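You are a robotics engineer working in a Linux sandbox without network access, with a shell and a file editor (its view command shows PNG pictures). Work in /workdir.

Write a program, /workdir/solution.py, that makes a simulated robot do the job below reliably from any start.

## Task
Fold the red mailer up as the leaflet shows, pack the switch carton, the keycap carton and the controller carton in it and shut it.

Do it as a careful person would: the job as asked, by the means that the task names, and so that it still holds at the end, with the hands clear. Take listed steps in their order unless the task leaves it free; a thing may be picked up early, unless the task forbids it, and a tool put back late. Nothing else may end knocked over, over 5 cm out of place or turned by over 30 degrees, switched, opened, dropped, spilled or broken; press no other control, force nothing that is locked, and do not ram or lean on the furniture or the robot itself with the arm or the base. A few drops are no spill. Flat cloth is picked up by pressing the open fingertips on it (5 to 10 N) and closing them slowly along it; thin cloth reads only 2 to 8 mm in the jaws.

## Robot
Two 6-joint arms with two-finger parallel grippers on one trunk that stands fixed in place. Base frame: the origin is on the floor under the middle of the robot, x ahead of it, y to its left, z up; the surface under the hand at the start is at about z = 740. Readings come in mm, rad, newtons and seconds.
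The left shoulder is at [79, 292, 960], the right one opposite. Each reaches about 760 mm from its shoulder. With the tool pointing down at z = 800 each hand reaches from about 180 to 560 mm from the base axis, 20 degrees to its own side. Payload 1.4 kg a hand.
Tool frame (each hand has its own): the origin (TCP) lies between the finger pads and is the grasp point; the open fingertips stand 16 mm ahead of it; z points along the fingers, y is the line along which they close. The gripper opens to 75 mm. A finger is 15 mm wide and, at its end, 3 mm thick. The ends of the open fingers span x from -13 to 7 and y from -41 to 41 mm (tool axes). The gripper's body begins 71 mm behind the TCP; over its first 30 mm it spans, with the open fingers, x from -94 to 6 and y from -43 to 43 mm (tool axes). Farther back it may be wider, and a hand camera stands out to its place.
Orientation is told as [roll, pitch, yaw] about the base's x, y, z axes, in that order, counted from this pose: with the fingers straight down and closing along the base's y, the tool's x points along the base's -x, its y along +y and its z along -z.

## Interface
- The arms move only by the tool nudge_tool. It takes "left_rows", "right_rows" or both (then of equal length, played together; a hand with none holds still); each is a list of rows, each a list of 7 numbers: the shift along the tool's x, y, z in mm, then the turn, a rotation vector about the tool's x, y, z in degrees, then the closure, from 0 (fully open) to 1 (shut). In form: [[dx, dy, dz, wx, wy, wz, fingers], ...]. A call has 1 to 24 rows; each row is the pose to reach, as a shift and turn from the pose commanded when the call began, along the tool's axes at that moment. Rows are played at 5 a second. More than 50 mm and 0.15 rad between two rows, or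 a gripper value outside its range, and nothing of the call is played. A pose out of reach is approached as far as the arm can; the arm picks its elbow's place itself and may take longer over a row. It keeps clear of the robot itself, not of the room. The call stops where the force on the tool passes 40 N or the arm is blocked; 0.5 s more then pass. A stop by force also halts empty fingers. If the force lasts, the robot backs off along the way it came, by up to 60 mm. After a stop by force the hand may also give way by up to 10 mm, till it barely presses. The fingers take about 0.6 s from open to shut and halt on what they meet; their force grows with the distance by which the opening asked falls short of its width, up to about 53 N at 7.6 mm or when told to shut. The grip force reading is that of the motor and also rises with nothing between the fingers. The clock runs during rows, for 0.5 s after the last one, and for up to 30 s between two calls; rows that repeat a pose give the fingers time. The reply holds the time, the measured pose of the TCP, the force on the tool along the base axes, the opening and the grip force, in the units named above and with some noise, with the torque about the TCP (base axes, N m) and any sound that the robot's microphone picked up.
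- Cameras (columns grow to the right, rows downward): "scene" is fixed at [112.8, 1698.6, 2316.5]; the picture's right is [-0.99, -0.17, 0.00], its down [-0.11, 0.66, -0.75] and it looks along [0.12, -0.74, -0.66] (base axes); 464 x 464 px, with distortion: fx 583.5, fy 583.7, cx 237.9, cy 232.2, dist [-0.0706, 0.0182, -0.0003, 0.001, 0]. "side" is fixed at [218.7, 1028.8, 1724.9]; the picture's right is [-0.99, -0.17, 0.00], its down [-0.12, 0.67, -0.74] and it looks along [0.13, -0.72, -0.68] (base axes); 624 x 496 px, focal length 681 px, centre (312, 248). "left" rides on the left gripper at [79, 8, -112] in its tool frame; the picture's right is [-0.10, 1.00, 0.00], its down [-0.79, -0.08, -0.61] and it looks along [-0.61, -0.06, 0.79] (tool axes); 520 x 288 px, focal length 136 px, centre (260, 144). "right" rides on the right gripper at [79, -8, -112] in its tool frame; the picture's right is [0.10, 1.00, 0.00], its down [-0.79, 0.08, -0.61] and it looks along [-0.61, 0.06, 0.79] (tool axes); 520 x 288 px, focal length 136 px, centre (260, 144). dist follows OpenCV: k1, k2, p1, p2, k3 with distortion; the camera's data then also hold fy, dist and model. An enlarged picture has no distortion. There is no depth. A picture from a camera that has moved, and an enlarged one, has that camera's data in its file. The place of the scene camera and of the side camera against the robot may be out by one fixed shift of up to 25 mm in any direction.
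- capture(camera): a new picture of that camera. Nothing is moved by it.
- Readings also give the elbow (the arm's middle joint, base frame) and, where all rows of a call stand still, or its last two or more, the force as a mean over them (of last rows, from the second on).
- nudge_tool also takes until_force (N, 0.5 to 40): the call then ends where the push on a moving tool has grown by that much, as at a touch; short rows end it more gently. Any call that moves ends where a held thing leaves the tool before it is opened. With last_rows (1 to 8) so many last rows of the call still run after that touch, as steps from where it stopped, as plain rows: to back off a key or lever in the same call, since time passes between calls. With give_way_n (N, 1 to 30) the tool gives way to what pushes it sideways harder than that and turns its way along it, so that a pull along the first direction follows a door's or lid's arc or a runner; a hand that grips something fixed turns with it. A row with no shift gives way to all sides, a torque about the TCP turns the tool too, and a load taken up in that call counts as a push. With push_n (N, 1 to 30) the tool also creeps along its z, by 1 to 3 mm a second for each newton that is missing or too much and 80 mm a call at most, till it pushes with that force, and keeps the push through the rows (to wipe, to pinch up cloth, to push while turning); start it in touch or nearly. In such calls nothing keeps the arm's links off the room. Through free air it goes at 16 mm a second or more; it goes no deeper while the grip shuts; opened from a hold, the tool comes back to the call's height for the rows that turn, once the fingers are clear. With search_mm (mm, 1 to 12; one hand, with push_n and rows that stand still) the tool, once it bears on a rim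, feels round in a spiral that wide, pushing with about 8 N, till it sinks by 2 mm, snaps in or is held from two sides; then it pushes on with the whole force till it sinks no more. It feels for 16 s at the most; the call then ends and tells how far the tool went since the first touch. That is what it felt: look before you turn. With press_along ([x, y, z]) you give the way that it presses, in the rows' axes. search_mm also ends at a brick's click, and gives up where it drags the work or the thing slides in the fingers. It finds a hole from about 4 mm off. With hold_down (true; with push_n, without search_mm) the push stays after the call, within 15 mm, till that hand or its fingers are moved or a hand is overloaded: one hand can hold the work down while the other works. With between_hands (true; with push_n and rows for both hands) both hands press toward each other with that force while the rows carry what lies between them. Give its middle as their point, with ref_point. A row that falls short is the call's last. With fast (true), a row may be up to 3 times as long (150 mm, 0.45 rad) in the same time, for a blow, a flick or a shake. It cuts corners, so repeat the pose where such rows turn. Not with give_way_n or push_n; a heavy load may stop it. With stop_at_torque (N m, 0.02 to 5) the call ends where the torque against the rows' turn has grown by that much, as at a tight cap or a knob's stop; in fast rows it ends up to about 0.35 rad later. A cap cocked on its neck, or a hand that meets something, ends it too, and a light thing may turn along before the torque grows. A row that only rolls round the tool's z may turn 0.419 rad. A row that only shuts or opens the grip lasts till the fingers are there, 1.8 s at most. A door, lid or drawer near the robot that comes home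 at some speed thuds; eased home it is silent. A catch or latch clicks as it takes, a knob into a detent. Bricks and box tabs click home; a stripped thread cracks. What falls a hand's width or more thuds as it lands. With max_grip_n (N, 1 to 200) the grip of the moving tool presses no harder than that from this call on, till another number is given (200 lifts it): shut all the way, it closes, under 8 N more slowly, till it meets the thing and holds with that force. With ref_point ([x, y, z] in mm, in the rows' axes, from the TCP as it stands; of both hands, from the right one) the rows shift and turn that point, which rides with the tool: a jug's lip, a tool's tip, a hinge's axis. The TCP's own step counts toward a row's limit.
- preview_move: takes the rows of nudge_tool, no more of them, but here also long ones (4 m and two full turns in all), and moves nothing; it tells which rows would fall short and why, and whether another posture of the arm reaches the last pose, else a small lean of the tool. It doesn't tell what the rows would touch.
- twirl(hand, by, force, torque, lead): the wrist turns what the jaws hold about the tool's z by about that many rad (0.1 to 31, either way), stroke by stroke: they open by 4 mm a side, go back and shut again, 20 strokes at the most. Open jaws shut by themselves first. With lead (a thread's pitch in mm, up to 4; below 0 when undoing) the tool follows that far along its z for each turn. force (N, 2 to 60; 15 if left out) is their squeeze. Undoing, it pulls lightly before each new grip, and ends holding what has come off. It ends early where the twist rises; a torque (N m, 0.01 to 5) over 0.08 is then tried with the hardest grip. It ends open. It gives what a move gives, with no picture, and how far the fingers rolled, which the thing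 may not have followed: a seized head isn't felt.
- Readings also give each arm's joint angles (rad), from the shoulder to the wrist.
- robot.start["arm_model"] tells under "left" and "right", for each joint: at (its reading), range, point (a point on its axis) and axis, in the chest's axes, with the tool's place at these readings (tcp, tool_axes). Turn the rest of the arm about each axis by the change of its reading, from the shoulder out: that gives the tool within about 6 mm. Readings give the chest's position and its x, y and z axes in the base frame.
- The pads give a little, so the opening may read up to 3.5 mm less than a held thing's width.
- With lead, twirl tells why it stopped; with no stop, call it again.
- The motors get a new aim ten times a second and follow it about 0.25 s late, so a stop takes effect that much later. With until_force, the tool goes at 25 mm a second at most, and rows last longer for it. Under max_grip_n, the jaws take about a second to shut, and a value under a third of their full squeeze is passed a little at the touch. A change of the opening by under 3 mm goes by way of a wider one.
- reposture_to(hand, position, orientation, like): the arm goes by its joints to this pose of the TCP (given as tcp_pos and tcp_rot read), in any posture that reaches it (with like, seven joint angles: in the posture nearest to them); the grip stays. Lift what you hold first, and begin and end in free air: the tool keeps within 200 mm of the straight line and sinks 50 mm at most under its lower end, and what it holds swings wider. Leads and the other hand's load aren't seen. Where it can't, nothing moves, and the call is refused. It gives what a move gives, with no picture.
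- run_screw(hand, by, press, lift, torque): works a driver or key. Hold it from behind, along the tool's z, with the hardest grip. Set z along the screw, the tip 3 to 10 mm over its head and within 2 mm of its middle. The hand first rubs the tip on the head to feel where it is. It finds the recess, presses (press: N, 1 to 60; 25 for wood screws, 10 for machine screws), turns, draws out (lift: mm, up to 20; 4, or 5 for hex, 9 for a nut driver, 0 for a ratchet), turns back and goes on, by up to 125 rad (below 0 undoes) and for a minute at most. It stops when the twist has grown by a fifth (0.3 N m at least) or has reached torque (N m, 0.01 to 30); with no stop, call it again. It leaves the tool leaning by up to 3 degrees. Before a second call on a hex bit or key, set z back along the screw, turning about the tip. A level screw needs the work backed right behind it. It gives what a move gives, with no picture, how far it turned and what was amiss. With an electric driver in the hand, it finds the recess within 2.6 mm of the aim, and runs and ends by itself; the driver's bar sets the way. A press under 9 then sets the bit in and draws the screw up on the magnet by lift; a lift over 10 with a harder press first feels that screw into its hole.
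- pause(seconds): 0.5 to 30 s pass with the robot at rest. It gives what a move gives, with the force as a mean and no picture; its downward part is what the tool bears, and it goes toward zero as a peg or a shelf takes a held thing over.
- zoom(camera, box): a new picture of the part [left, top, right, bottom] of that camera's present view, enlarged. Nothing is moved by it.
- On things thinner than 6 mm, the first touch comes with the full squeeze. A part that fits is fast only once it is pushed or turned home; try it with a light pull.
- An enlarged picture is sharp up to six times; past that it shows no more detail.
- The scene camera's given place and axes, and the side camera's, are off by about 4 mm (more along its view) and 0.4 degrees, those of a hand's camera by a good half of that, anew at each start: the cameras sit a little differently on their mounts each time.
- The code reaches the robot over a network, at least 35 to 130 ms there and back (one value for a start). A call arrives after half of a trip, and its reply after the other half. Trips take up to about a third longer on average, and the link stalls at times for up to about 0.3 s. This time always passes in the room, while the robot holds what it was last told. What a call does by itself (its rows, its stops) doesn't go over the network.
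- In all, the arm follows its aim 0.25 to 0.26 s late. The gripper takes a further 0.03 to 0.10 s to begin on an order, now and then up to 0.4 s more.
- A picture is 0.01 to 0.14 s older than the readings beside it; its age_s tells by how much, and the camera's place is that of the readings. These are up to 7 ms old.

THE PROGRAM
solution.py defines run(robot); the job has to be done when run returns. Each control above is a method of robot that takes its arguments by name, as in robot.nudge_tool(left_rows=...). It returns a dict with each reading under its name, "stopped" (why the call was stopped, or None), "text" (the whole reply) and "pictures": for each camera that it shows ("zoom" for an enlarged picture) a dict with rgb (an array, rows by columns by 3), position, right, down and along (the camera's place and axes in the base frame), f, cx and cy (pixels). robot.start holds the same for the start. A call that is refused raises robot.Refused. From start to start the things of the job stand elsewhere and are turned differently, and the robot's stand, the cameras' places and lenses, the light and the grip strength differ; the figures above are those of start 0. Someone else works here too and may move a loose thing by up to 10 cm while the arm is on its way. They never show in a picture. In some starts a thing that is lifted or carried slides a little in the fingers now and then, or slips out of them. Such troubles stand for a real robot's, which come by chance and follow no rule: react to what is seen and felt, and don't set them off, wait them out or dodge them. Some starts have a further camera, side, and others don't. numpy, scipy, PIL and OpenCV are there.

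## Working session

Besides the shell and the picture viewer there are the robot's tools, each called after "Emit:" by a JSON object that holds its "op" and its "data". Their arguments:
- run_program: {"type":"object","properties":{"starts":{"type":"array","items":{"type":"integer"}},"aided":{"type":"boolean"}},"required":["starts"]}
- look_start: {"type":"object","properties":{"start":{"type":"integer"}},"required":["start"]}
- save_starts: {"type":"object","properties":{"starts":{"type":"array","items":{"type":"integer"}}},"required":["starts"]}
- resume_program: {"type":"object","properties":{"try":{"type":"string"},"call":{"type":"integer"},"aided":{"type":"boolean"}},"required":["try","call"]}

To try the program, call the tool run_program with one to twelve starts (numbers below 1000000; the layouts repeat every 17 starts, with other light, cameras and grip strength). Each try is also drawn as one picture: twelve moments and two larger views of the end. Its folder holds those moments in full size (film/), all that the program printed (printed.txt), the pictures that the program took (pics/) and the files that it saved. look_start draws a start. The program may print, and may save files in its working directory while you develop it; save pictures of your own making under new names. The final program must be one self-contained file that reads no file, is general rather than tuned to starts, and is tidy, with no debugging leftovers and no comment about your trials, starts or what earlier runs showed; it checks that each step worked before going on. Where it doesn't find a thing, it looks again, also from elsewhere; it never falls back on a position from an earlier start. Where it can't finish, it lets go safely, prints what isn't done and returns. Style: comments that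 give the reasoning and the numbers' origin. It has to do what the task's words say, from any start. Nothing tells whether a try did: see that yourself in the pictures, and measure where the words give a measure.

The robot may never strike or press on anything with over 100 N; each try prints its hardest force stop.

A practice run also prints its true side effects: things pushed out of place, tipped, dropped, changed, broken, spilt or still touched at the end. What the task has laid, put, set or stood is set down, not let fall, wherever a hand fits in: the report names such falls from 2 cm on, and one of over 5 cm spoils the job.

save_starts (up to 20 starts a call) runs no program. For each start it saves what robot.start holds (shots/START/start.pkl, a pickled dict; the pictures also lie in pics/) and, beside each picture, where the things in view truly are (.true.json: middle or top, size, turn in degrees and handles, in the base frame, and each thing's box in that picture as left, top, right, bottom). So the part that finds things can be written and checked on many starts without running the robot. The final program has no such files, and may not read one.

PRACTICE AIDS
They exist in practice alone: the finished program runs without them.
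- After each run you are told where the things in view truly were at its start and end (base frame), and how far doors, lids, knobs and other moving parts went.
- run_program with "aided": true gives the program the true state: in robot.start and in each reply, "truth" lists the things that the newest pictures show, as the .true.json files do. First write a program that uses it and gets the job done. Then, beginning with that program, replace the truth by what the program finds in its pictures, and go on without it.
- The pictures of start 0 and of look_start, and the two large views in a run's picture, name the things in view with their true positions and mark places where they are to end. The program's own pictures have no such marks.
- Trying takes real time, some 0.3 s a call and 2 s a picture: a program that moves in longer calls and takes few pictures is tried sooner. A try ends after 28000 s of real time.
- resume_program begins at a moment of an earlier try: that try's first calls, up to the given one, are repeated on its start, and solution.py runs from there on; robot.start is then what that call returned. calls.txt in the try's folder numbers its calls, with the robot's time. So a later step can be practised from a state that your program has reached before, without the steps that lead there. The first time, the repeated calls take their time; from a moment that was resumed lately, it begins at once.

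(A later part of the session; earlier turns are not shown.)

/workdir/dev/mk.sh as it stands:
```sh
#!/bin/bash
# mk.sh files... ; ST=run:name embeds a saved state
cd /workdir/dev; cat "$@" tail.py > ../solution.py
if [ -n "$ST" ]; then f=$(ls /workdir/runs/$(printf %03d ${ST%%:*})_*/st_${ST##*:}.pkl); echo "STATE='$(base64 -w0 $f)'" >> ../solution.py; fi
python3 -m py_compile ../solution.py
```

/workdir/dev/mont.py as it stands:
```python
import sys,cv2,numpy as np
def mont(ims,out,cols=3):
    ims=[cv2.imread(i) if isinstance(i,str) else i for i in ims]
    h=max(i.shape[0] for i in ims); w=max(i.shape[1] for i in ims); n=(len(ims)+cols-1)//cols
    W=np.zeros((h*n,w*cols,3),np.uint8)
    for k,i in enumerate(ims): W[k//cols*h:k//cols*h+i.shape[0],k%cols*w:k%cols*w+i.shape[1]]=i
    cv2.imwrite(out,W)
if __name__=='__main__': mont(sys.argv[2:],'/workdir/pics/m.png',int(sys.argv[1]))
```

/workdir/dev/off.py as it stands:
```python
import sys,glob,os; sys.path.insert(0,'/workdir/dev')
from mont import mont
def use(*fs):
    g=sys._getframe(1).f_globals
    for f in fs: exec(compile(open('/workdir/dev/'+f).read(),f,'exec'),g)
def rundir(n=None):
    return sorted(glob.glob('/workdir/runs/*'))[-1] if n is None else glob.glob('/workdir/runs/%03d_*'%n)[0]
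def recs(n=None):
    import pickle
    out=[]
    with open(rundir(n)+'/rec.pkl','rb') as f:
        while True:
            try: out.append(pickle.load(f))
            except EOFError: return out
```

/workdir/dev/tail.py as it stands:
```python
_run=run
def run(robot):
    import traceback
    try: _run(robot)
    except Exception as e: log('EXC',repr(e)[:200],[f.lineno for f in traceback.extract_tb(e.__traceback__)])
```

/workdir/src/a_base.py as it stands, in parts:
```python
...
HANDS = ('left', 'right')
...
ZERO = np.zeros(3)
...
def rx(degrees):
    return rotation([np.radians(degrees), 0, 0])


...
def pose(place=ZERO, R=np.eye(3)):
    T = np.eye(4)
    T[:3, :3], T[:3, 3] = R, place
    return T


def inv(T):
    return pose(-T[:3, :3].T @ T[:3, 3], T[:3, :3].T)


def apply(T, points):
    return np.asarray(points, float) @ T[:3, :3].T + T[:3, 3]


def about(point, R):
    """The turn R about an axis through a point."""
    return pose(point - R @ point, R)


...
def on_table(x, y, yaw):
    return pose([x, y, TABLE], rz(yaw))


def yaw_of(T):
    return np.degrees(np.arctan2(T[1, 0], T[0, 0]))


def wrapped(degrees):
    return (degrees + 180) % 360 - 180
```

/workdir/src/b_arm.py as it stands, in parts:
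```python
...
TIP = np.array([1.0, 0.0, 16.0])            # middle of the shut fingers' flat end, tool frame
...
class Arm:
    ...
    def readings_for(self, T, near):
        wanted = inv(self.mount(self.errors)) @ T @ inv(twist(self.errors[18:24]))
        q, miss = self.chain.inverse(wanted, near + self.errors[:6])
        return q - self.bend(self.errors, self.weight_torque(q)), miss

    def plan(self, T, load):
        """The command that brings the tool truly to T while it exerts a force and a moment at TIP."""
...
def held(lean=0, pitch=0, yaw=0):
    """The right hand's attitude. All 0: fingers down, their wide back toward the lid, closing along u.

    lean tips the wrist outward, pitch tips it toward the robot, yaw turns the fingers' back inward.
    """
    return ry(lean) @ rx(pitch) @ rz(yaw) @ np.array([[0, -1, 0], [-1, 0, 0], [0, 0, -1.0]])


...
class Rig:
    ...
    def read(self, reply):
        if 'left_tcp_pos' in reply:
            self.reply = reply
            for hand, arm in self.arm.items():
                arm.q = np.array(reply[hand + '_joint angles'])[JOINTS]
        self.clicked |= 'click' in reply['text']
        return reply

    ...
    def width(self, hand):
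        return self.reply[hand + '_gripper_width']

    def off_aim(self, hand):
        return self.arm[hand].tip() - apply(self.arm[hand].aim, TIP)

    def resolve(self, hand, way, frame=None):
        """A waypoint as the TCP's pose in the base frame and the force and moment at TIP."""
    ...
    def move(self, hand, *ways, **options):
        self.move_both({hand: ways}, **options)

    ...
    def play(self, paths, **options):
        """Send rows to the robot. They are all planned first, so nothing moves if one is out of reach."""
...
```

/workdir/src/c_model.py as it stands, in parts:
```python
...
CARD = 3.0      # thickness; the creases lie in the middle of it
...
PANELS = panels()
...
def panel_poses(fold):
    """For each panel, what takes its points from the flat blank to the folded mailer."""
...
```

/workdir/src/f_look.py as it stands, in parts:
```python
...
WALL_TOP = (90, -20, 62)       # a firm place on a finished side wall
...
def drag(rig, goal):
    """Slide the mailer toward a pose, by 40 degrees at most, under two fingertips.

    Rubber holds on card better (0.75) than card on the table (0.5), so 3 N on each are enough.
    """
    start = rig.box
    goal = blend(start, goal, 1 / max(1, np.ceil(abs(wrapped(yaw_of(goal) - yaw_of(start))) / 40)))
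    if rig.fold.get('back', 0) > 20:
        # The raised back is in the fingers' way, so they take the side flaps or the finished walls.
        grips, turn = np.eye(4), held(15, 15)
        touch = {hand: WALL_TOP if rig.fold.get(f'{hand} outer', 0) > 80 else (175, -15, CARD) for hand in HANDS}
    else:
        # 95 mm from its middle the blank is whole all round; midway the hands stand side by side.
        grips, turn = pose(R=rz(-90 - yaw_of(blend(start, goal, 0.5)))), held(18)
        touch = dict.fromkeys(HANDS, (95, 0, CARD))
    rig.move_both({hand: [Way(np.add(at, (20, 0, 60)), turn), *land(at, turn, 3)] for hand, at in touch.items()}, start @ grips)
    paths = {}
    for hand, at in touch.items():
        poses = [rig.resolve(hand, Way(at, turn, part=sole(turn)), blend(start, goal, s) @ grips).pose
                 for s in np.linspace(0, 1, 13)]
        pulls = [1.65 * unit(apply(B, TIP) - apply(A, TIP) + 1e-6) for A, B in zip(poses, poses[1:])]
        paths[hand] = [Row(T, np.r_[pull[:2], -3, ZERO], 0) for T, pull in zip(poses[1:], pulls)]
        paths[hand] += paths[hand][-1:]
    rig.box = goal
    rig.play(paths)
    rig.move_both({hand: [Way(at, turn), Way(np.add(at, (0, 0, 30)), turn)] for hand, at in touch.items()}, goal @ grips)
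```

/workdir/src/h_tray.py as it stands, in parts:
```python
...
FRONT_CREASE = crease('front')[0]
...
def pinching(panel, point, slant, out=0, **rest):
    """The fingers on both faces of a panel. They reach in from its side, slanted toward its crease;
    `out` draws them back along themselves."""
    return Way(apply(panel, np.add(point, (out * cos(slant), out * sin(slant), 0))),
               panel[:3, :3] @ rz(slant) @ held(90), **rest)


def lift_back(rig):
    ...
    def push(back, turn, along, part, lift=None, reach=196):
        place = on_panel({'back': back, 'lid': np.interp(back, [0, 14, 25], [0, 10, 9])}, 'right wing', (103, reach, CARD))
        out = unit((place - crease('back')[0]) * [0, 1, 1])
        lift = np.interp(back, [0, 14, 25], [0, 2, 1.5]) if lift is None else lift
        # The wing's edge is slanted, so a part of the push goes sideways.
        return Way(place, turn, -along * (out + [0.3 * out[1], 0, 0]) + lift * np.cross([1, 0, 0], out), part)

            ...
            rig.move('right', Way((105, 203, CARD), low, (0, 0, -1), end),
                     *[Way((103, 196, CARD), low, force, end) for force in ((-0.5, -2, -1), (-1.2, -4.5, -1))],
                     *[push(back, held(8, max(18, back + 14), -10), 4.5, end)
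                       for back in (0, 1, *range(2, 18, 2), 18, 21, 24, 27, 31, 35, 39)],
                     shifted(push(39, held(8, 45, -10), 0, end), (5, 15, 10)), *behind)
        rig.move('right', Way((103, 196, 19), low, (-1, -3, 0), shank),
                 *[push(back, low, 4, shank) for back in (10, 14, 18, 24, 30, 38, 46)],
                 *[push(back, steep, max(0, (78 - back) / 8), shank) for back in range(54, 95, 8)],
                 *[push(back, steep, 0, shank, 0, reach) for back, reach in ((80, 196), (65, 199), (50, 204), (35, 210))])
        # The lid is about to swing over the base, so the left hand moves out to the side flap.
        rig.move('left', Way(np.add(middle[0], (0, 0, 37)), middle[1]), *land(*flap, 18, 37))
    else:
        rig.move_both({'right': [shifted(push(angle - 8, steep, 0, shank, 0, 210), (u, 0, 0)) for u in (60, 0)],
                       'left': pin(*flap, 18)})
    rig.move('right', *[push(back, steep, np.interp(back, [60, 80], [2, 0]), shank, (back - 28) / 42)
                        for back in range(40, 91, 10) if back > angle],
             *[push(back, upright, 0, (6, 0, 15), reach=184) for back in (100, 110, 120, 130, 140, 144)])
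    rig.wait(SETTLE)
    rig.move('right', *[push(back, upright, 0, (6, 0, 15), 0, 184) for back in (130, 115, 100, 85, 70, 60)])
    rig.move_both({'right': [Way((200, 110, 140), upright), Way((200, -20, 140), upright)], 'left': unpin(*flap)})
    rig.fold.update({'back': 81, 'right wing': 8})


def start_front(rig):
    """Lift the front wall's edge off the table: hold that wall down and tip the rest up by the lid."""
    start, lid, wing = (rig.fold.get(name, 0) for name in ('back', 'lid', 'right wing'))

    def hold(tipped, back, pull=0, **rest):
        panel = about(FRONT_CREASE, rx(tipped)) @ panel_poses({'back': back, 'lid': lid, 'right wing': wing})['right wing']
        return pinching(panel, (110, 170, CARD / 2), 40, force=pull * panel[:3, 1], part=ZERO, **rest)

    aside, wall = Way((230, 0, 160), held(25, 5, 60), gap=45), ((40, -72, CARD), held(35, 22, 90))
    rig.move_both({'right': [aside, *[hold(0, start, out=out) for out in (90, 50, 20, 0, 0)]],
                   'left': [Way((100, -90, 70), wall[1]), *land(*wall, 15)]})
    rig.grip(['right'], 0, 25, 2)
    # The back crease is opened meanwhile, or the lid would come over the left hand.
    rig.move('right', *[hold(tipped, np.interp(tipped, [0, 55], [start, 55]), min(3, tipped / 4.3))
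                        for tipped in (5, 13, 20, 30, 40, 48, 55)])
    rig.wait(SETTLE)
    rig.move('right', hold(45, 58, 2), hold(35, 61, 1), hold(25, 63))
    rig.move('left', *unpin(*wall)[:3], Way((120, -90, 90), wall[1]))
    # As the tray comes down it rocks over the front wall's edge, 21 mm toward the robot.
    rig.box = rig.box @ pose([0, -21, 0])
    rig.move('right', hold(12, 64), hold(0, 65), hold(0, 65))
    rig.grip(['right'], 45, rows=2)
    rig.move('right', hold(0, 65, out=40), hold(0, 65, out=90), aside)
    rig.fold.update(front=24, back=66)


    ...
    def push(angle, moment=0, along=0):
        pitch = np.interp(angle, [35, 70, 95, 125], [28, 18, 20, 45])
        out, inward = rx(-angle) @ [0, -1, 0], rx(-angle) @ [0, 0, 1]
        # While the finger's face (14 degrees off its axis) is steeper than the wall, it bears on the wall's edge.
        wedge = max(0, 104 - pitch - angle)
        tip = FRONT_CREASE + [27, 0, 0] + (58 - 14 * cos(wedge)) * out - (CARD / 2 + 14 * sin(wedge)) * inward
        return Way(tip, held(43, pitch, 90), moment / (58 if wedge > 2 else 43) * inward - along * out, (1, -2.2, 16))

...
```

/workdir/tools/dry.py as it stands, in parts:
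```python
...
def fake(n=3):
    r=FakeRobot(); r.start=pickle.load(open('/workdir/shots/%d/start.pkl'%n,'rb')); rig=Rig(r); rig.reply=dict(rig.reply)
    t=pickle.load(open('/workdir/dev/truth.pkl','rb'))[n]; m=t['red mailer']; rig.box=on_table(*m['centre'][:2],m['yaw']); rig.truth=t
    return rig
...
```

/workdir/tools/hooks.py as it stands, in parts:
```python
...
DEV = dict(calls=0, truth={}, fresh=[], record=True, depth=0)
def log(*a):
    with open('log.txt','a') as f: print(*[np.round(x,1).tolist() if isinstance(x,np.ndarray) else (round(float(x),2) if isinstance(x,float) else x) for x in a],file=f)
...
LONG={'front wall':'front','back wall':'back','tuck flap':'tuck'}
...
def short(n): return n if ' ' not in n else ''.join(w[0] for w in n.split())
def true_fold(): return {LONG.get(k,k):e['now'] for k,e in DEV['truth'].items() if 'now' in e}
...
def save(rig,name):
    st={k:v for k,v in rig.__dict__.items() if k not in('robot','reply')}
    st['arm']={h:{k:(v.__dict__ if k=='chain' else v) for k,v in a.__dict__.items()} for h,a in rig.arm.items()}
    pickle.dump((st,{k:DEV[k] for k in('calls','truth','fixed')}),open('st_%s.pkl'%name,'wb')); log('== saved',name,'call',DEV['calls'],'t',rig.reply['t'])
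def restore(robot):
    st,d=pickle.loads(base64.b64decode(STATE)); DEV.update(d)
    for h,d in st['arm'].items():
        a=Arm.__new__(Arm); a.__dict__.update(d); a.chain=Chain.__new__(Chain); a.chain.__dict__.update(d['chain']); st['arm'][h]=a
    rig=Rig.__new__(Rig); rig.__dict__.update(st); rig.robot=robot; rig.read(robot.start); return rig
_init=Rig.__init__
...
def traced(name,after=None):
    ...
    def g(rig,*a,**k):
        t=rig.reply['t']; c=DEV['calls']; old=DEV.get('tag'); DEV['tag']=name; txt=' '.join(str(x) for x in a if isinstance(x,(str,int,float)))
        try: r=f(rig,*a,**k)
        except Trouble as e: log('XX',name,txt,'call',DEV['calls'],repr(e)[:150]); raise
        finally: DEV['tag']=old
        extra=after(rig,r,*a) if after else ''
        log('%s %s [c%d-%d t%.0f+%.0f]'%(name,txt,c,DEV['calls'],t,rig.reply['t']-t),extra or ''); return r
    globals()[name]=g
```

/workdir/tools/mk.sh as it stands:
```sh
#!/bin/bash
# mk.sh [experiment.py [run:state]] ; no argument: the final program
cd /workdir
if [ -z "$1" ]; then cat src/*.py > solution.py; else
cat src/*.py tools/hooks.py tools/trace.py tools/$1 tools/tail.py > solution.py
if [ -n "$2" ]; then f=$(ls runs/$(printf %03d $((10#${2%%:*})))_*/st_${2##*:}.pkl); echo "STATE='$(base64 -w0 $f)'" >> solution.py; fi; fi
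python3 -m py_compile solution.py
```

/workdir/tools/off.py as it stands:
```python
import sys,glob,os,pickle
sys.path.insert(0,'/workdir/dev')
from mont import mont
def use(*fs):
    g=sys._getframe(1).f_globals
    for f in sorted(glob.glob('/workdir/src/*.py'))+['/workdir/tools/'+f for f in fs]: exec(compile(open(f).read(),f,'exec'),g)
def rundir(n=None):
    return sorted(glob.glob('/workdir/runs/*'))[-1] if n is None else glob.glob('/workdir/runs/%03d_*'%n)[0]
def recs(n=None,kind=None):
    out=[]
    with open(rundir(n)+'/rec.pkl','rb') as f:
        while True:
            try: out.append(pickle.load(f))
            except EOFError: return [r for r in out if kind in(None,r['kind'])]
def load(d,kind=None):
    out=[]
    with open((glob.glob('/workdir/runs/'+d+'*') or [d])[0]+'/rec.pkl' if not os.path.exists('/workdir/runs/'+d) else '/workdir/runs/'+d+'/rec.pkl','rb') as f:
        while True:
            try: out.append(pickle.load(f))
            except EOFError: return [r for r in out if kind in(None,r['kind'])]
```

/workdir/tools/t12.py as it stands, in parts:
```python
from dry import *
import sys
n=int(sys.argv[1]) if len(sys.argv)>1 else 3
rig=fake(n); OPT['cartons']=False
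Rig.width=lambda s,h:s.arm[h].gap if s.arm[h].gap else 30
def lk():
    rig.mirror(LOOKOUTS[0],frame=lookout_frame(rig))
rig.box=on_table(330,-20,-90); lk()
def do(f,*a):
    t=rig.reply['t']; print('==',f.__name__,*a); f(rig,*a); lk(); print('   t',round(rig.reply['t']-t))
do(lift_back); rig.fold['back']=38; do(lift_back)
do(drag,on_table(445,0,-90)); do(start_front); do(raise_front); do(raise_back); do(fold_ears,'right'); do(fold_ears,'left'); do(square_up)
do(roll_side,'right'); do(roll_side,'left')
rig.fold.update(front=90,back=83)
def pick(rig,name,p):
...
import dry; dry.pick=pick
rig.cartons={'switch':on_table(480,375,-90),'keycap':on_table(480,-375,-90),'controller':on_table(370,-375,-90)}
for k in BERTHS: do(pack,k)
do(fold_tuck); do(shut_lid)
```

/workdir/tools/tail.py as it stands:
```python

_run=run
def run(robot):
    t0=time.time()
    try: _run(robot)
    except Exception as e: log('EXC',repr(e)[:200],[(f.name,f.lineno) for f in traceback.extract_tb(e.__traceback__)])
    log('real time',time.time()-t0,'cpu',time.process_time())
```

```bash
cd /workdir/tools; cat > t13.py <<'EOF'
from dry import *
rig=fake(3); a=rig.arm['right']; print(np.degrees(a.chain.low).round(),np.degrees(a.chain.high).round())
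for x,y in((445,0),(445,20),(445,-20),(420,0),(400,0)):
  for e in(20,30,40,50):
    out=[]
    for w in (0,8):
      m=[]
      for f,b,dv,o in((0,81,0,90),(0,81,0,0),(30,67,0,0),(55,55,0,0),(0,65,-21,0),(0,65,-21,40),(0,65,-21,90)):
        rig.box=on_table(x,y,-90)@pose([0,dv,0])
        P=about(FRONT_CREASE,rx(f))@panel_poses({'back':b,'right wing':w})['right wing']
        q,miss=a.readings_for(rig.resolve('right',pinching(P,(110,170,1.5),e,out=o,part=ZERO)).pose,a.chain.at)
        mm=np.degrees(np.minimum(q-a.chain.low,a.chain.high-q)); m.append('X' if miss>2 else '%d:%d'%(mm.argmin()+1,mm.min()))
      out.append(' '.join('%5s'%k for k in m))
    print(x,y,e,' | '.join(out))
EOF
python3 t13.py
```

```text
[-148.  -88.    2.  -88.    2. -118.] [173. 118. 175.  88. 178. 118.]
445 0 20     X  5:17  5:19  5:22   4:8     X     X |  5:18  5:21  5:23  5:26  5:19  5:19   4:3
445 0 30   4:2  5:27  5:30  5:33     X     X     X |  4:26  5:30  5:33  5:37  4:24  4:10     X
445 0 40     X  4:26  5:41  5:45     X     X     X |  4:19  5:39  5:44  3:46   4:5     X     X
445 0 50     X  4:19  4:46  6:51     X     X     X |  4:10  4:31  5:54  3:52     X     X     X
445 20 20   4:6  5:18  5:21  5:24  5:15     X     X |  5:18  5:22  5:25  5:29  5:20  5:19  4:12
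445 20 30   4:7  5:27  5:31  5:35     X     X     X |  5:28  5:31  5:35  5:40  5:28  4:15     X
445 20 40   4:3  4:29  5:42  5:47     X     X     X |  4:23  5:40  5:45  3:47   4:7     X     X
445 20 50     X  4:20  4:47  6:54     X     X     X |  4:12  4:32  5:55  3:53     X     X     X
445 -20 20     X  5:17  5:18  5:20     X     X     X |  5:18  5:20  5:21  5:23  5:19  4:18     X
445 -20 30     X  5:27  5:29  5:31     X     X     X |  4:21  5:29  5:32  5:34  4:19   4:4     X
445 -20 40     X  4:23  5:40  5:43     X     X     X |  4:16  4:38  5:42  3:46   4:2     X     X
445 -20 50     X  4:18  4:44  6:47     X     X     X |   4:8  4:29  5:53  3:51     X     X     X
420 0 20   4:4  5:17  5:19  5:22  5:16     X     X |  5:18  5:21  5:24  5:27  5:19  5:19  4:10
420 0 30   4:8  5:27  5:30  5:34   4:8     X     X |  5:28  5:30  5:34  3:36  5:28  4:18   4:0
420 0 40   4:7  4:32  5:41  5:46     X     X     X |  4:24  5:39  5:44  3:41  4:17   4:5     X
420 0 50   4:3  4:26  4:49  3:52     X     X     X |  4:16  4:36  5:54  3:46   4:2     X     X
400 0 20   4:8  5:17  5:20  5:23  5:15   4:5     X |  5:18  5:21  5:24  3:27  5:19  5:19  4:14
400 0 30  4:12  5:27  5:30  5:35  4:15   4:0     X |  5:28  5:30  5:34  3:32  5:28  4:23   4:6
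400 0 40  4:12  4:36  5:41  3:43   4:7     X     X |  4:27  5:40  5:44  3:37  4:23  4:12     X
400 0 50   4:8  4:30  6:50  3:48     X     X     X |  4:20  4:40  5:55  3:43  4:11   4:0     X
```

```bash
cd /workdir/tools; python3 - <<'EOF'
f='/workdir/src/h_tray.py'; s=open(f).read()
s=s.replace("""    start, lid, wing = (rig.fold.get(name, 0) for name in ('back', 'lid', 'right wing'))
""","""    start, lid = rig.fold['back'], rig.fold.get('lid', 0)
""").replace("""        panel = about(FRONT_CREASE, rx(tipped)) @ panel_poses({'back': back, 'lid': lid, 'right wing': wing})['right wing']
        return pinching(panel, (110, 170, CARD / 2), 40,""","""        # The wing is taken a little bent, which keeps the wrist off its limit.
        panel = about(FRONT_CREASE, rx(tipped)) @ panel_poses({'back': back, 'lid': lid, 'right wing': 17})['right wing']
        return pinching(panel, (110, 170, CARD / 2), 30,""").replace("for out in (90, 50, 20, 0, 0)","for out in (70, 45, 20, 0, 0)").replace("hold(0, 65, out=40), hold(0, 65, out=90), aside","hold(0, 65, out=30), hold(0, 65, out=60), aside")
open(f,'w').write(s)
EOF
sed -i 's/for e in(20,30,40,50)/for e in(25,30,35)/; s/for w in (0,8)/for w in (17,)/; s/(0,81,0,90)/(0,81,0,70)/; s/-21,90/-21,60/' t13.py; python3 t13.py | head -10;  python3 t12.py 2>&1 | cut -c1-230 | tail -n +9
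```

```text
[-148.  -88.    2.  -88.    2. -118.] [173. 118. 175.  88. 178. 118.]
445 0 25  5:27  5:31  5:35  3:30  5:29  5:28  5:27
445 0 30  5:32  5:35  5:39  3:33  5:33  5:32  4:28
445 0 35  5:37  5:40  5:44  3:36  4:35  4:25  4:20
445 20 25  5:29  5:33  5:37  3:31  5:30  5:28  5:28
445 20 30  5:33  5:37  5:41  3:34  5:33  5:32  5:32
445 20 35  5:38  5:41  5:46  3:37  5:37  4:28  4:23
445 -20 25  5:26  5:30  5:32  3:30  5:28  5:27  5:27
445 -20 30  5:31  5:34  5:37  3:33  5:32  4:30  4:24
445 -20 35  5:36  5:38  5:42  3:36  4:32  4:21  4:16
   t 8
== start_front
   start_front:73 [24 rows] l.STRAIN -12@23
   start_front:75 [2 rows] r.fin-rw -1@0
   start_front:77 [7 rows] r.fin-rw 3@0
   start_front:84 [5 rows] r.fin-rw -1@1
   start_front:85 [2 rows] r.fin-rw -1@0
   start_front:86 [7 rows] r.fin-rw -1@0
   t 25
== raise_front
   raise_front:105 [15 rows] r.fin-front 1@0
   t 22
== raise_back
   raise_back:123 [18 rows] r.fin-rw 1@17
   raise_back:125 [8 rows] r.fin-rw -1@0
   raise_back:127 [8 rows] r.fin-rw -1@7
   t 18
== fold_ears right
   fold_ears:146 [9 rows] r.fin-rbe -1@1
   fold_ears:146 [9 rows] r.fin-rfe -1@0, r.fin-ri 2@5
   fold_ears:148 [6 rows] r.fin-ri 2@0
   t 30
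== fold_ears left
   fold_ears:146 [9 rows] l.fin-lbe -1@1
   fold_ears:146 [9 rows] l.fin-lfe -1@0, l.fin-li 2@5
   fold_ears:148 [6 rows] l.fin-li 2@0
   t 30
== square_up
   square_up:160 [25 rows] hands 10@17, l.STRAIN -12@24
   square_up:161 [26 rows] r.fin-front -1@2, r.fin-rw -1@21
   t 19
== roll_side right
   roll_side:193 [4 rows] l.fin-front -0@0
   roll_side:194 [3 rows] l.fin-front 0@0
   roll_side:196 [6 rows] l.fin-front -1@5
   roll_side:199 [20 rows] r.fin-rfe -1@19
   roll_side:203 [5 rows] r.fin-rfe -1@0, r.fin-rbe 1@3
   roll_side:204 [5 rows] r.fin-rfe -1@2, r.fin-rbe -0@1
   roll_side:205 [13 rows] r.fin-rfe -1@0, r.fin-rbe 0@0
   roll_side:206 [2 rows] r.fin-rbe 3@0
   roll_side:210 [9 rows] l.fin-front -1@0
   t 37
== roll_side left
   roll_side:193 [4 rows] r.fin-front -0@0
   roll_side:194 [3 rows] r.fin-front 0@0
   roll_side:196 [6 rows] r.fin-front -1@5
   roll_side:199 [20 rows] l.fin-lfe -1@19
   roll_side:203 [5 rows] l.fin-lfe -1@0, l.fin-lbe 1@3
   roll_side:204 [5 rows] l.fin-lfe -1@2, l.fin-lbe -0@1
   roll_side:205 [13 rows] l.fin-lfe -1@0, l.fin-lbe 0@0
   roll_side:206 [2 rows] l.fin-lbe 3@0
   roll_side:210 [9 rows] r.fin-front -1@0
   t 37
== pack switch
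   pack:26 [4 rows] l.fin-lt 1@0, l.fin-li 1@0
   t 16
== pack controller
   t 17
== pack keycap
   pack:26 [4 rows] r.fin-rt 1@0, r.fin-ri 1@0
   t 16
== fold_tuck
   fold_tuck:22 [4 rows] l.fin-lw -1@0, r.fin-tuck -2@0
   fold_tuck:25 [18 rows] r.fin-tuck -1@1, l.fin-lw -1@12, r.j4 6@17
   fold_tuck:29 [7 rows] l.fin-lw -1@4
   t 21
== shut_lid
   shut_lid:77 [4 rows] l.fin-lw -1@0, r.fin-rw -2@0
   shut_lid:78 [16 rows] l.fin-lw -1@1, r.fin-rw -0@0
   shut_lid:85 [28 rows] l.fin-tuck -1@23, l.rail-tuck 3@26
   shut_lid:89 [12 rows] l.fin-tuck -1@1, l.rail-tuck -1@1
   shut_lid:91 [9 rows] r.fin-rw 3@4
   shut_lid:93 [13 rows] l.rail-tuck 1@1, l.fin-tuck -1@1
   shut_lid:99 [9 rows] r.fin-rw 3@0
   t 46
```

```bash
cd /workdir/tools; cat > trace.py <<'EOF'
def true_box():
    m=DEV['truth'].get('red mailer'); return None if m is None else on_table(*m['centre'][:2],m['yaw'])
def box_err(rig):
    B=true_box(); return '' if B is None else 'err %.0f %.0f %.1f'%(*(rig.box-B)[:2,3],wrapped(yaw_of(rig.box)-yaw_of(B)))
_solve=solve_errors
def solve_errors(rig,views):
    o=_solve(rig,views)
    if o[2].max()>4: log('  solve',len(views),o[2])
    return o
_centre=centre_camera
def centre_camera(rig,hand):
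    o=_centre(rig,hand)
    if not o: log('  centre failed',hand)
    return o
_blank=view_blank
def view_blank(rig,hand):
    o=_blank(rig,hand)
    if o is None: log('  no blank',hand,DEV['calls'])
    return o
_fit=fit_mailer
def fit_mailer(*a):
    o=_fit(*a); DEV.setdefault('wrong',[]).append(round(float(o[0]),3)); return o
def looked(rig,r,ranges):
    T=true_fold(); w=DEV.pop('wrong',None); fresh={LONG.get(k,k) for k in DEV['fresh']}
    s=' '.join('%s=%.0f%s'%(short(k),rig.fold.get(k,0),'/%.0f%s'%(T[k],'' if k in fresh else '?') if k in T else '') for k in PANELS if k in ranges and (abs(rig.fold.get(k,0))>3 or abs(T.get(k,0))>3) or abs(rig.fold.get(k,0)-T.get(k,rig.fold.get(k,0)))>7)
    return '%s @%.0f %.0f %.0f %s | %s'%(w,*rig.box[:2,3],yaw_of(rig.box),box_err(rig),s)
def carton_err(rig,name):
    e=DEV['truth'].get(name+' carton')
    if e is None or name not in rig.cartons: return ''
    c=rig.cartons[name]; return '%s %.0f %.0f (%.0f %.0f %.0f)'%(name[0],*c[:2,3],*(c[:2,3]-e['centre'][:2]),(yaw_of(c)+90-e['yaw']+90)%180-90)
def packed_at(rig,name):
    e=DEV['truth'].get(name+' carton'); B=true_box()
    return '' if e is None else '%s uvz %s yaw %.0f tilt %s'%(name,apply(inv(B),e['centre']).round(),wrapped(2*(e['yaw']-yaw_of(B)-90))/2,e.get('tilt'))
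traced('calibrate',lambda rig,r:box_err(rig))
traced('look',looked)
traced('survey',lambda rig,r,names:' '.join(carton_err(rig,n) for n in names))
traced('pick',lambda rig,r,name,*a:'p%d w%.1f %s'%(r.pitch,rig.width(r.hand),carton_err(rig,name)))
for _n in('park','drag','lift_back','start_front','raise_front','raise_back','fold_ears','square_up','fold_tuck','shut_lid','withdraw','put_back','pack'): traced(_n)
traced('roll_side',lambda rig,r,h:'click' if rig.clicked else '')
_in_tray=in_tray
def in_tray(rig,name):
    o=_in_tray(rig,name)
    if o or name not in rig.cartons: log('  in_tray',o,packed_at(rig,name))
    return o
_carry=carry_out
def carry_out(rig,step,*a):
    c=DEV['calls']; _carry(rig,step,*a)
    if not a:
        DEV['step']=DEV.get('step',0)+1
        if DEV['calls']>c: save(rig,str(DEV['step']))
        if DEV['step']==DEV.get('until'): raise SystemError('until')
def go_on(rig,first):
    DEV['step']=first; _list=list(plan(rig))
    for step in _list[first:]: carry_out(rig,step)
EOF
python3 - <<'EOF'
f='hooks.py'; s=open(f).read()
s=s.replace("if k not in('robot','reply')}","if k not in('robot','reply','shots')}").replace("rig.robot=robot; rig.read","rig.robot=robot; rig.shots=[]; rig.__dict__.setdefault('carrying',None); rig.read")
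s=s.replace("log('== saved',name,'call',DEV['calls'],'t',rig.reply['t'])","log('   = st',name,'call',DEV['calls'])")
s=s.replace("log('%s %s [c%d-%d t%.0f+%.0f]'%(name,txt,c,DEV['calls'],t,rig.reply['t']-t),extra or '')","log('%s %s c%d t%.0f'%(name,txt,DEV['calls'],rig.reply['t']),extra or '')")
open(f,'w').write(s)
f='mk.sh'; s=open(f).read()
s=s.replace("""f=$(ls runs/$(printf %03d $((10#${2%%:*})))_*/st_${2##*:}.pkl)""","""f=runs/${2%%:*}/st_${2##*:}.pkl""")
open(f,'w').write(s)
EOF
echo "" > full.py; cd ..; tools/mk.sh full.py
```

```text
(no output)
```

Emit:
{"op": "run_program", "data": {"starts": [3,2,7,14], "aided": true}}

```text
start 3: the simulator could not run this start; take another

start 2: the simulator could not run this start; take another

start 7: the simulator could not run this start; take another

start 14: the simulator could not run this start; take another
```

```bash
cd /workdir; ls -dt runs/* | head -5; ls -la runs/073* 2>/dev/null | head -20; df -h /workdir /tmp | head; free -g; wc solution.py; python3 -c "
import importlib.util as u;s=u.spec_from_file_location('s','/workdir/solution.py');m=u.module_from_spec(s);s.loader.exec_module(m);print('ok',m.run)"
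```

```text
runs/072_start15
runs/072_start4
runs/072_start14
runs/072_start2
runs/071_start2
Filesystem      Size  Used Avail Use% Mounted on
/dev/vda        252G  2.1G   80G   3% /
/dev/vda        252G  2.1G   80G   3% /
               total        used        free      shared  buff/cache   available
Mem:               3           0           3           0           0           3
Swap:              0           0           0
 1619 10766 84012 solution.py
ok <function run at 0x7fd5681339c0>
```

Emit:
{"op": "run_program", "data": {"starts": [3], "aided": true}}

```text
start 3: the program ran to its end; ended at 278 s after 187 calls; force stops 0; side effects: none; picture: runs/074_start3/film.png
truly, at the start (base frame, mm): red mailer middle [313.0, 25.0, 741.0], turned -89.0 degrees; switch carton middle [493.0, 246.0, 749.0], turned -125.0 degrees; red mailer inside top [317.0, 25.0, 743.0], turned -89.0 degrees; keycap carton middle [352.0, -318.0, 748.0], turned -103.0 degrees; controller carton middle [471.0, -212.0, 748.0], turned -173.0 degrees; red mailer right inner wall middle [317.0, -161.0, 741.0], turned to -0.0 degrees (shut 90.0, open 0.0); red mailer right wall top middle [316.0, -130.0, 741.0], turned to -0.0 degrees (shut 90.0, open 0.0); red mailer right outer wall middle [316.0, -97.0, 741.0], turned to -0.0 degrees (shut 90.0, open 0.0); red mailer right back ear middle [394.0, -85.0, 741.0], turned to 0.0 degrees (shut 90.0, open 0.0); red mailer right front ear middle [236.0, -89.0, 741.0], turned to -0.0 degrees (shut 90.0, open 0.0); red mailer left front ear middle [231.0, 135.0, 741.0], turned to -0.0 degrees (shut 90.0, open 0.0); red mailer front wall middle [232.0, 23.0, 741.0], turned to 0.0 degrees (shut 90.0, open 0.0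); red mailer right lid wing middle [475.0, -74.0, 741.0], turned to 0.0 degrees (shut 90.0, open 0.0); red mailer left outer wall middle [309.0, 147.0, 741.0], turned to -0.0 degrees (shut 90.0, open 0.0); red mailer left wall top middle [309.0, 180.0, 741.0], turned to -0.0 degrees (shut 90.0, open 0.0); red mailer left inner wall middle [308.0, 211.0, 741.0], turned to -0.0 degrees (shut 90.0, open 0.0)
truly, at the end (base frame, mm): red mailer middle [284.0, -12.0, 742.0], turned -91.0 degrees; switch carton middle [471.0, 376.0, 749.0], turned -180.0 degrees; red mailer inside top [288.0, -12.0, 743.0], turned -91.0 degrees; keycap carton middle [474.0, -372.0, 748.0], turned -180.0 degrees; controller carton middle [363.0, -374.0, 748.0], turned -180.0 degrees; red mailer right lid wing middle [351.0, -115.0, 848.0], turned to 11.3 degrees (shut 90.0, open 0.0); red mailer left inner wall middle [287.0, 174.0, 742.0], turned to -0.0 degrees (shut 90.0, open 0.0); red mailer right inner wall middle [281.0, -198.0, 742.0], turned to 0.0 degrees (shut 90.0, open 0.0); red mailer left lid wing middle [358.0, 90.0, 848.0], turned to 0.0 degrees (shut 90.0, open 0.0); red mailer right wall top middle [282.0, -167.0, 742.0], turned to 0.0 degrees (shut 90.0, open 0.0); red mailer left wall top middle [286.0, 143.0, 742.0], turned to 0.9 degrees (shut 90.0, open 0.0); red mailer right back ear middle [340.0, -125.0, 768.0], turned to -0.9 degrees (shut 90.0, open 0.0); red mailer left back ear middle [343.0, 100.0, 768.0], turned to -0.9 degrees (shut 90.0, open 0.0); red mailer right outer wall middle [282.0, -134.0, 742.0], turned to 0.0 degrees (shut 90.0, open 0.0); red mailer left outer wall middle [286.0, 111.0, 741.0], turned to -0.0 degrees (shut 90.0, open 0.0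); red mailer left front ear middle [206.0, 102.0, 742.0], turned to 0.0 degrees (shut 90.0, open 0.0)
truly, parts that move: red mailer right inner wall turns from 90 (shut) to 0 (open) degrees: -0 at the start, -0 to -0 on the way, 0 at the end; red mailer right wall top turns from 90 (shut) to 0 (open) degrees: -0 at the start, -0 to -0 on the way, 0 at the end; red mailer right outer wall turns from 90 (shut) to 0 (open) degrees: -0 at the start, -0 to 0.2 on the way, 0 at the end; red mailer right back ear turns from 90 (shut) to 0 (open) degrees: 0 at the start, -6.1 to 0 on the way, -0.9 at the end; red mailer right front ear turns from 90 (shut) to 0 (open) degrees: -0 at the start, -0 to -0 on the way, 0 at the end; red mailer left front ear turns from 90 (shut) to 0 (open) degrees: -0 at the start, -0 to -0 on the way, 0 at the end; red mailer front wall turns from 90 (shut) to 0 (open) degrees: 0 at the start, 0 to 0 on the way, 0 at the end; red mailer right lid wing turns from 90 (shut) to 0 (open) degrees: 0 at the start, 0 to 25.4 on the way, 11.3 at the end
While trying to bring the mailer to its place: a hand fell short of its pose
While trying to bring the mailer to its place: a hand fell short of its pose
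While trying to bring the mailer to its place: a hand fell short of its pose
While trying to bring the mailer to its place: a hand fell short of its pose
While trying to bring the mailer to its place: a hand fell short of its pose
While trying to bring the mailer to its place: a hand fell short of its pose
While trying to bring the mailer to its place: a hand fell short of its pose
While trying to bring the mailer to its place: a hand fell short of its pose
Stopped: could not bring the mailer to its place. Not done: lift the front wall; raise the front wall; raise the back wall; fold the right ears in; fold the left ears in; square the tray; roll the right side wall; roll the left side wall; pack the switch carton; pack the controller carton; pack the keycap carton; fold the tuck; shut the lid
```

```bash
cd /workdir; cut -c1-260 runs/074_start3/log.txt | head -40
```

```text
  no blank right 20
calibrate  c29 t27 err 5 -1 0.3
survey  c32 t32 s 497 250 (4 4 4) k 358 -321 (6 -3 1) c 484 -211 (13 1 0)
pick switch c37 t43 p0 w37.8 s 501 245 (7 -1 0)
park switch c40 t49 
look  c43 t51 [0.002] @318 24 -89 err 5 -1 0.3 | 
   = st 1 call 43
pick keycap c48 t63 p0 w38.7 k 356 -318 (4 -1 0)
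park keycap c51 t70 
look  c54 t72 [0.002] @318 24 -89 err 5 -1 0.3 | 
   = st 2 call 54
pick controller c59 t83 p0 w31.3 c 478 -215 (6 -2 -0)
park controller c62 t88 
look  c65 t90 [0.002] @317 24 -89 err 4 -1 0.4 | 
   = st 3 call 65
drag  c68 t98 
look  c71 t101 [0.003] @297 -8 -90 err 6 -1 -0.2 | 
drag  c74 t109 
look  c77 t111 [0.003] @293 -15 -90 err 6 -0 -0.1 | 
lift_back  c89 t153 
look  c92 t155 [0.012] @290 -13 -91 err 5 -1 0.3 | back=35/35?
lift_back  c98 t175 
look  c101 t177 [0.003] @289 -13 -91 err 5 -1 -0.1 | back=77/78? rw=12/11
   = st 4 call 101
  !! call 102 None ["right hand out of reach, approached as far as the arm can: row 5 (row 5: the arm would meet the robot's body; short by 5.0 mm and 0.0 rad)"]
XX drag  call 102 Trouble('a hand fell short of its pose')
withdraw  c108 t188 
look  c111 t189 [0.003] @289 -13 -91 err 5 -1 0.0 | 
  !! call 112 None ["left hand out of reach, approached as far as the arm can: row 5 (row 5: the arm would meet the robot's body; short by 4.0 mm and 0.0 rad)", "right hand out of reach, approached as far as the arm can: row 5 (row 5: the arm would meet the ro
XX drag  call 112 Trouble('a hand fell short of its pose')
withdraw  c118 t199 
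look  c121 t200 [0.003] @289 -13 -91 err 5 -1 0.1 | 
  !! call 122 None ["left hand out of reach, approached as far as the arm can: row 5 (row 5: the arm would meet the robot's body; short by 4.0 mm and 0.0 rad)", "right hand out of reach, approached as far as the arm can: row 5 (row 5: the arm would meet the ro
XX drag  call 122 Trouble('a hand fell short of its pose')
withdraw  c128 t210 
look  c131 t211 [0.003] @289 -13 -91 err 5 -1 0.0 | 
  !! call 132 None ["left hand out of reach, approached as far as the arm can: row 5 (row 5: the arm would meet the robot's body; short by 5.0 mm and 0.0 rad)", "right hand out of reach, approached as far as the arm can: row 5 (row 5: the arm would meet the ro
XX drag  call 132 Trouble('a hand fell short of its pose')
withdraw  c138 t221 
look  c141 t222 [0.004] @289 -13 -91 err 5 -1 -0.0 | 
```

```bash
cd /workdir; tail -2 runs/074_start3/log.txt | cut -c1-200; ls runs/074_start3/pics | wc -l; ls runs/074_start3/pics | head -12 | tr '\n' ' '; sed -n 78,100p runs/074_start3/calls.txt | cut -c1-120; cd tools; python3 - <<'EOF'
from off import *
use('hooks.py')
for r in load('074_start3','move'):
    if 77<r['call']<99:
        T={e['name'].replace('red mailer ',''):round(e['now']) for e in r['r'].get('truth',[]) if 'now' in e and abs(e['now'])>1}
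        print(r['call'],r['r']['t'],[apply(inv(r['box'])@r['true'][h],TIP).round() for h in HANDS],T)
EOF
```

```text
withdraw  c187 t278 
real time 279.65 cpu 16.83
118
000_left.json 000_left.png 000_right.json 000_right.png 000_scene.json 000_scene.png 000_side.json 000_side.png 001_left.json 001_left.png 002_right.json 002_right.png 78 113.3 s nudge_tool
79 118.9 s nudge_tool
80 120.0 s nudge_tool
81 125.6 s nudge_tool
82 127.5 s nudge_tool
83 133.0 s nudge_tool
84 138.6 s nudge_tool
85 140.1 s nudge_tool
86 143.8 s nudge_tool
87 148.4 s pause
88 150.5 s nudge_tool
89 153.0 s nudge_tool
90 155.2 s nudge_tool
91 155.3 s capture
92 155.4 s capture
93 157.6 s nudge_tool
94 161.8 s nudge_tool
95 165.5 s nudge_tool
96 170.2 s pause
97 172.2 s nudge_tool
98 174.8 s nudge_tool
99 176.9 s nudge_tool
100 177.0 s capture
78 113.3 [array([-236.,   -2.,  149.]), array([189., 169., 109.])] {}
79 118.9 [array([ -4., -24.,   5.]), array([105., 210.,   6.])] {}
80 120.0 [array([ -7., -24.,   4.]), array([105., 210.,   6.])] {}
81 125.6 [array([ -6., -25.,   4.]), array([109., 182., 101.])] {'back wall': 7, 'lid': -2}
82 127.5 [array([ -6., -25.,   4.]), array([105., 210.,   7.])] {'back wall': 7, 'lid': -2}
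83 133.0 [array([ -6., -24.,   4.]), array([102., 177.,  92.])] {'right lid wing': 1, 'back wall': 36, 'tuck flap': -1}
84 138.6 [array([-142.,    8.,    4.]), array([102., 178.,  92.])] {'right lid wing': 1, 'tuck flap': -1, 'back wall': 35}
85 140.1 [array([-144.,    8.,    2.]), array([102., 178.,  92.])] {'right lid wing': 1, 'tuck flap': -1, 'back wall': 35}
86 143.8 [array([-144.,    7.,    2.]), array([106., -65.,  65.])] {}
88 150.5 [array([-144.,    8.,    2.]), array([102., 110., 120.])] {'right lid wing': 1, 'tuck flap': -1, 'back wall': 35}
89 153.0 [array([-167.,    6.,  108.]), array([200., -20., 138.])] {}
90 155.2 [array([-241.,   -4.,  150.]), array([240.,  -3., 149.])] {'right lid wing': 1}
93 157.6 [array([-239.,   -3.,  150.]), array([190., 168., 109.])] {'right lid wing': 1, 'tuck flap': -1}
94 161.8 [array([-144.,    9.,    2.]), array([ 99., 190.,  75.])] {'right lid wing': 1, 'tuck flap': -1, 'back wall': 35}
95 165.5 [array([-143.,    9.,    2.]), array([101., -54.,  69.])] {'right lid wing': 25, 'left back ear': -3, 'right back ear': -2}
97 172.2 [array([-143.,    9.,    2.]), array([102., 109., 120.])] {'right lid wing': 11, 'lid': 1, 'back wall': 78}
98 174.8 [array([-166.,    5.,  109.]), array([200., -20., 140.])] {'right lid wing': 11}
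```

```bash
cd /workdir; ls -l --time-style=full-iso runs/074_start3 runs/074_start3/pics/0{01,20,40}*png | awk '{print $7,$9}' | cut -c1-8,19-; for r in 072_start2 072_start15 071_start0 070_start3 069_start3 068_start3; do echo $r $(stat -c %y runs/$r/film.png | cut -c12-19) $(tail -1 runs/$r/calls.txt | cut -c1-30); done; nproc; uptime
```

```text
00:00:00 runs/074_start3/pics/001_left.png
 
 
 
00:00:00 calls.txt
22:20:48 film
00:00:00 film.png
22:20:35 log.txt
22:20:29 pics
22:20:29 printed.txt
22:20:35 rec.pkl
22:15:53 solution.py
22:16:51 st_1.pkl
22:17:11 st_2.pkl
22:17:29 st_3.pkl
22:19:12 st_4.pkl
072_start2 00:00:00 45 42.5 s zoom
072_start15 00:00:00 50 52.6 s nudge_tool
071_start0 00:00:00 27 30.7 s capture
070_start3 00:00:00 283 580.0 s zoom
069_start3 00:00:00 276 556.4 s zoom
068_start3 00:00:00 273 552.3 s zoom
2
 22:35:44 up  5:52,  0 users,  load average: 0.12, 0.03, 0.02ls: cannot access 'runs/074_start3/pics/020*png': No such file or directory
ls: cannot access 'runs/074_start3/pics/040*png': No such file or directory
```

```bash
cd /workdir; cat > tools/ed.py <<'EOF'
def sub(f,*pairs):
    f='/workdir/src/'+f if not f.startswith('/') else f
    s=open(f).read()
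    for a,b in zip(pairs[::2],pairs[1::2]):
        assert s.count(a)==1,(f,a,s.count(a)); s=s.replace(a,b)
    open(f,'w').write(s)
def block(f,start,end,new):
    f='/workdir/src/'+f if not f.startswith('/') else f
    s=open(f).read(); i=s.index(start); j=s.index(end,i) if end else len(s)
    open(f,'w').write(s[:i]+new+s[j:])
EOF
cd tools; python3 - <<'EOF'
from ed import *
sub('f_look.py',"""        grips, turn = np.eye(4), held(15, 15)
        touch = {hand: WALL_TOP if rig.fold.get(f'{hand} outer', 0) > 80 else (175, -15, CARD) for hand in HANDS}
""","""        grips, turn = np.eye(4), held(15, np.interp(start[0, 3], [340, 420], [0, 12]))
        touch = {hand: WALL_TOP if rig.fold.get(f'{hand} outer', 0) > 80 else (180, 0, CARD) for hand in HANDS}
""","""    rig.play(paths)
""","""    rig.play(paths)
    # The friction is known only roughly; what the hands still trail is pulled on top.
    rig.play({hand: [path[-1]._replace(pose=pose(-rig.off_aim(hand).clip(-20, 20) * [1, 1, 0]) @ path[-1].pose)] * 2
              for hand, path in paths.items()})
""")
sub('h_tray.py',"""for back, reach in ((80, 196), (65, 199), (50, 204), (35, 210))])""","""for back, reach in ((80, 196), (65, 199), (50, 204), (27, 212))])
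        angle = 35""","""    rig.move('right', *[push(back, steep, np.interp(back, [60, 80], [2, 0]), shank, (back - 28) / 42)
                        for back in range(40, 91, 10) if back > angle],
""","""    rig.move('right', *[push(back, steep, np.interp(back, [60, 80], [2, 0]), shank, (back - angle + 8) / 42)
                        for back in np.linspace(angle - 8, 90, 8)],
""")
EOF
python3 t12.py 2>&1 | cut -c1-200 | head -9; cd ..; tools/mk.sh full.py
```

```text
== lift_back
   t 42
== lift_back
   lift_back:55 [17 rows] r.fin-rw 3@1
   t 20
== drag [[ 6.123234e-17  1.000000e+00  0.000000e+00  4.450000e+02]
 [-1.000000e+00  6.123234e-17  0.000000e+00  0.000000e+00]
 [ 0.000000e+00  0.000000e+00  1.000000e+00  7.400000e+02]
 [ 0.000000e+00  0.000000e+00  0.000000e+00  1.000000e+00]]
```

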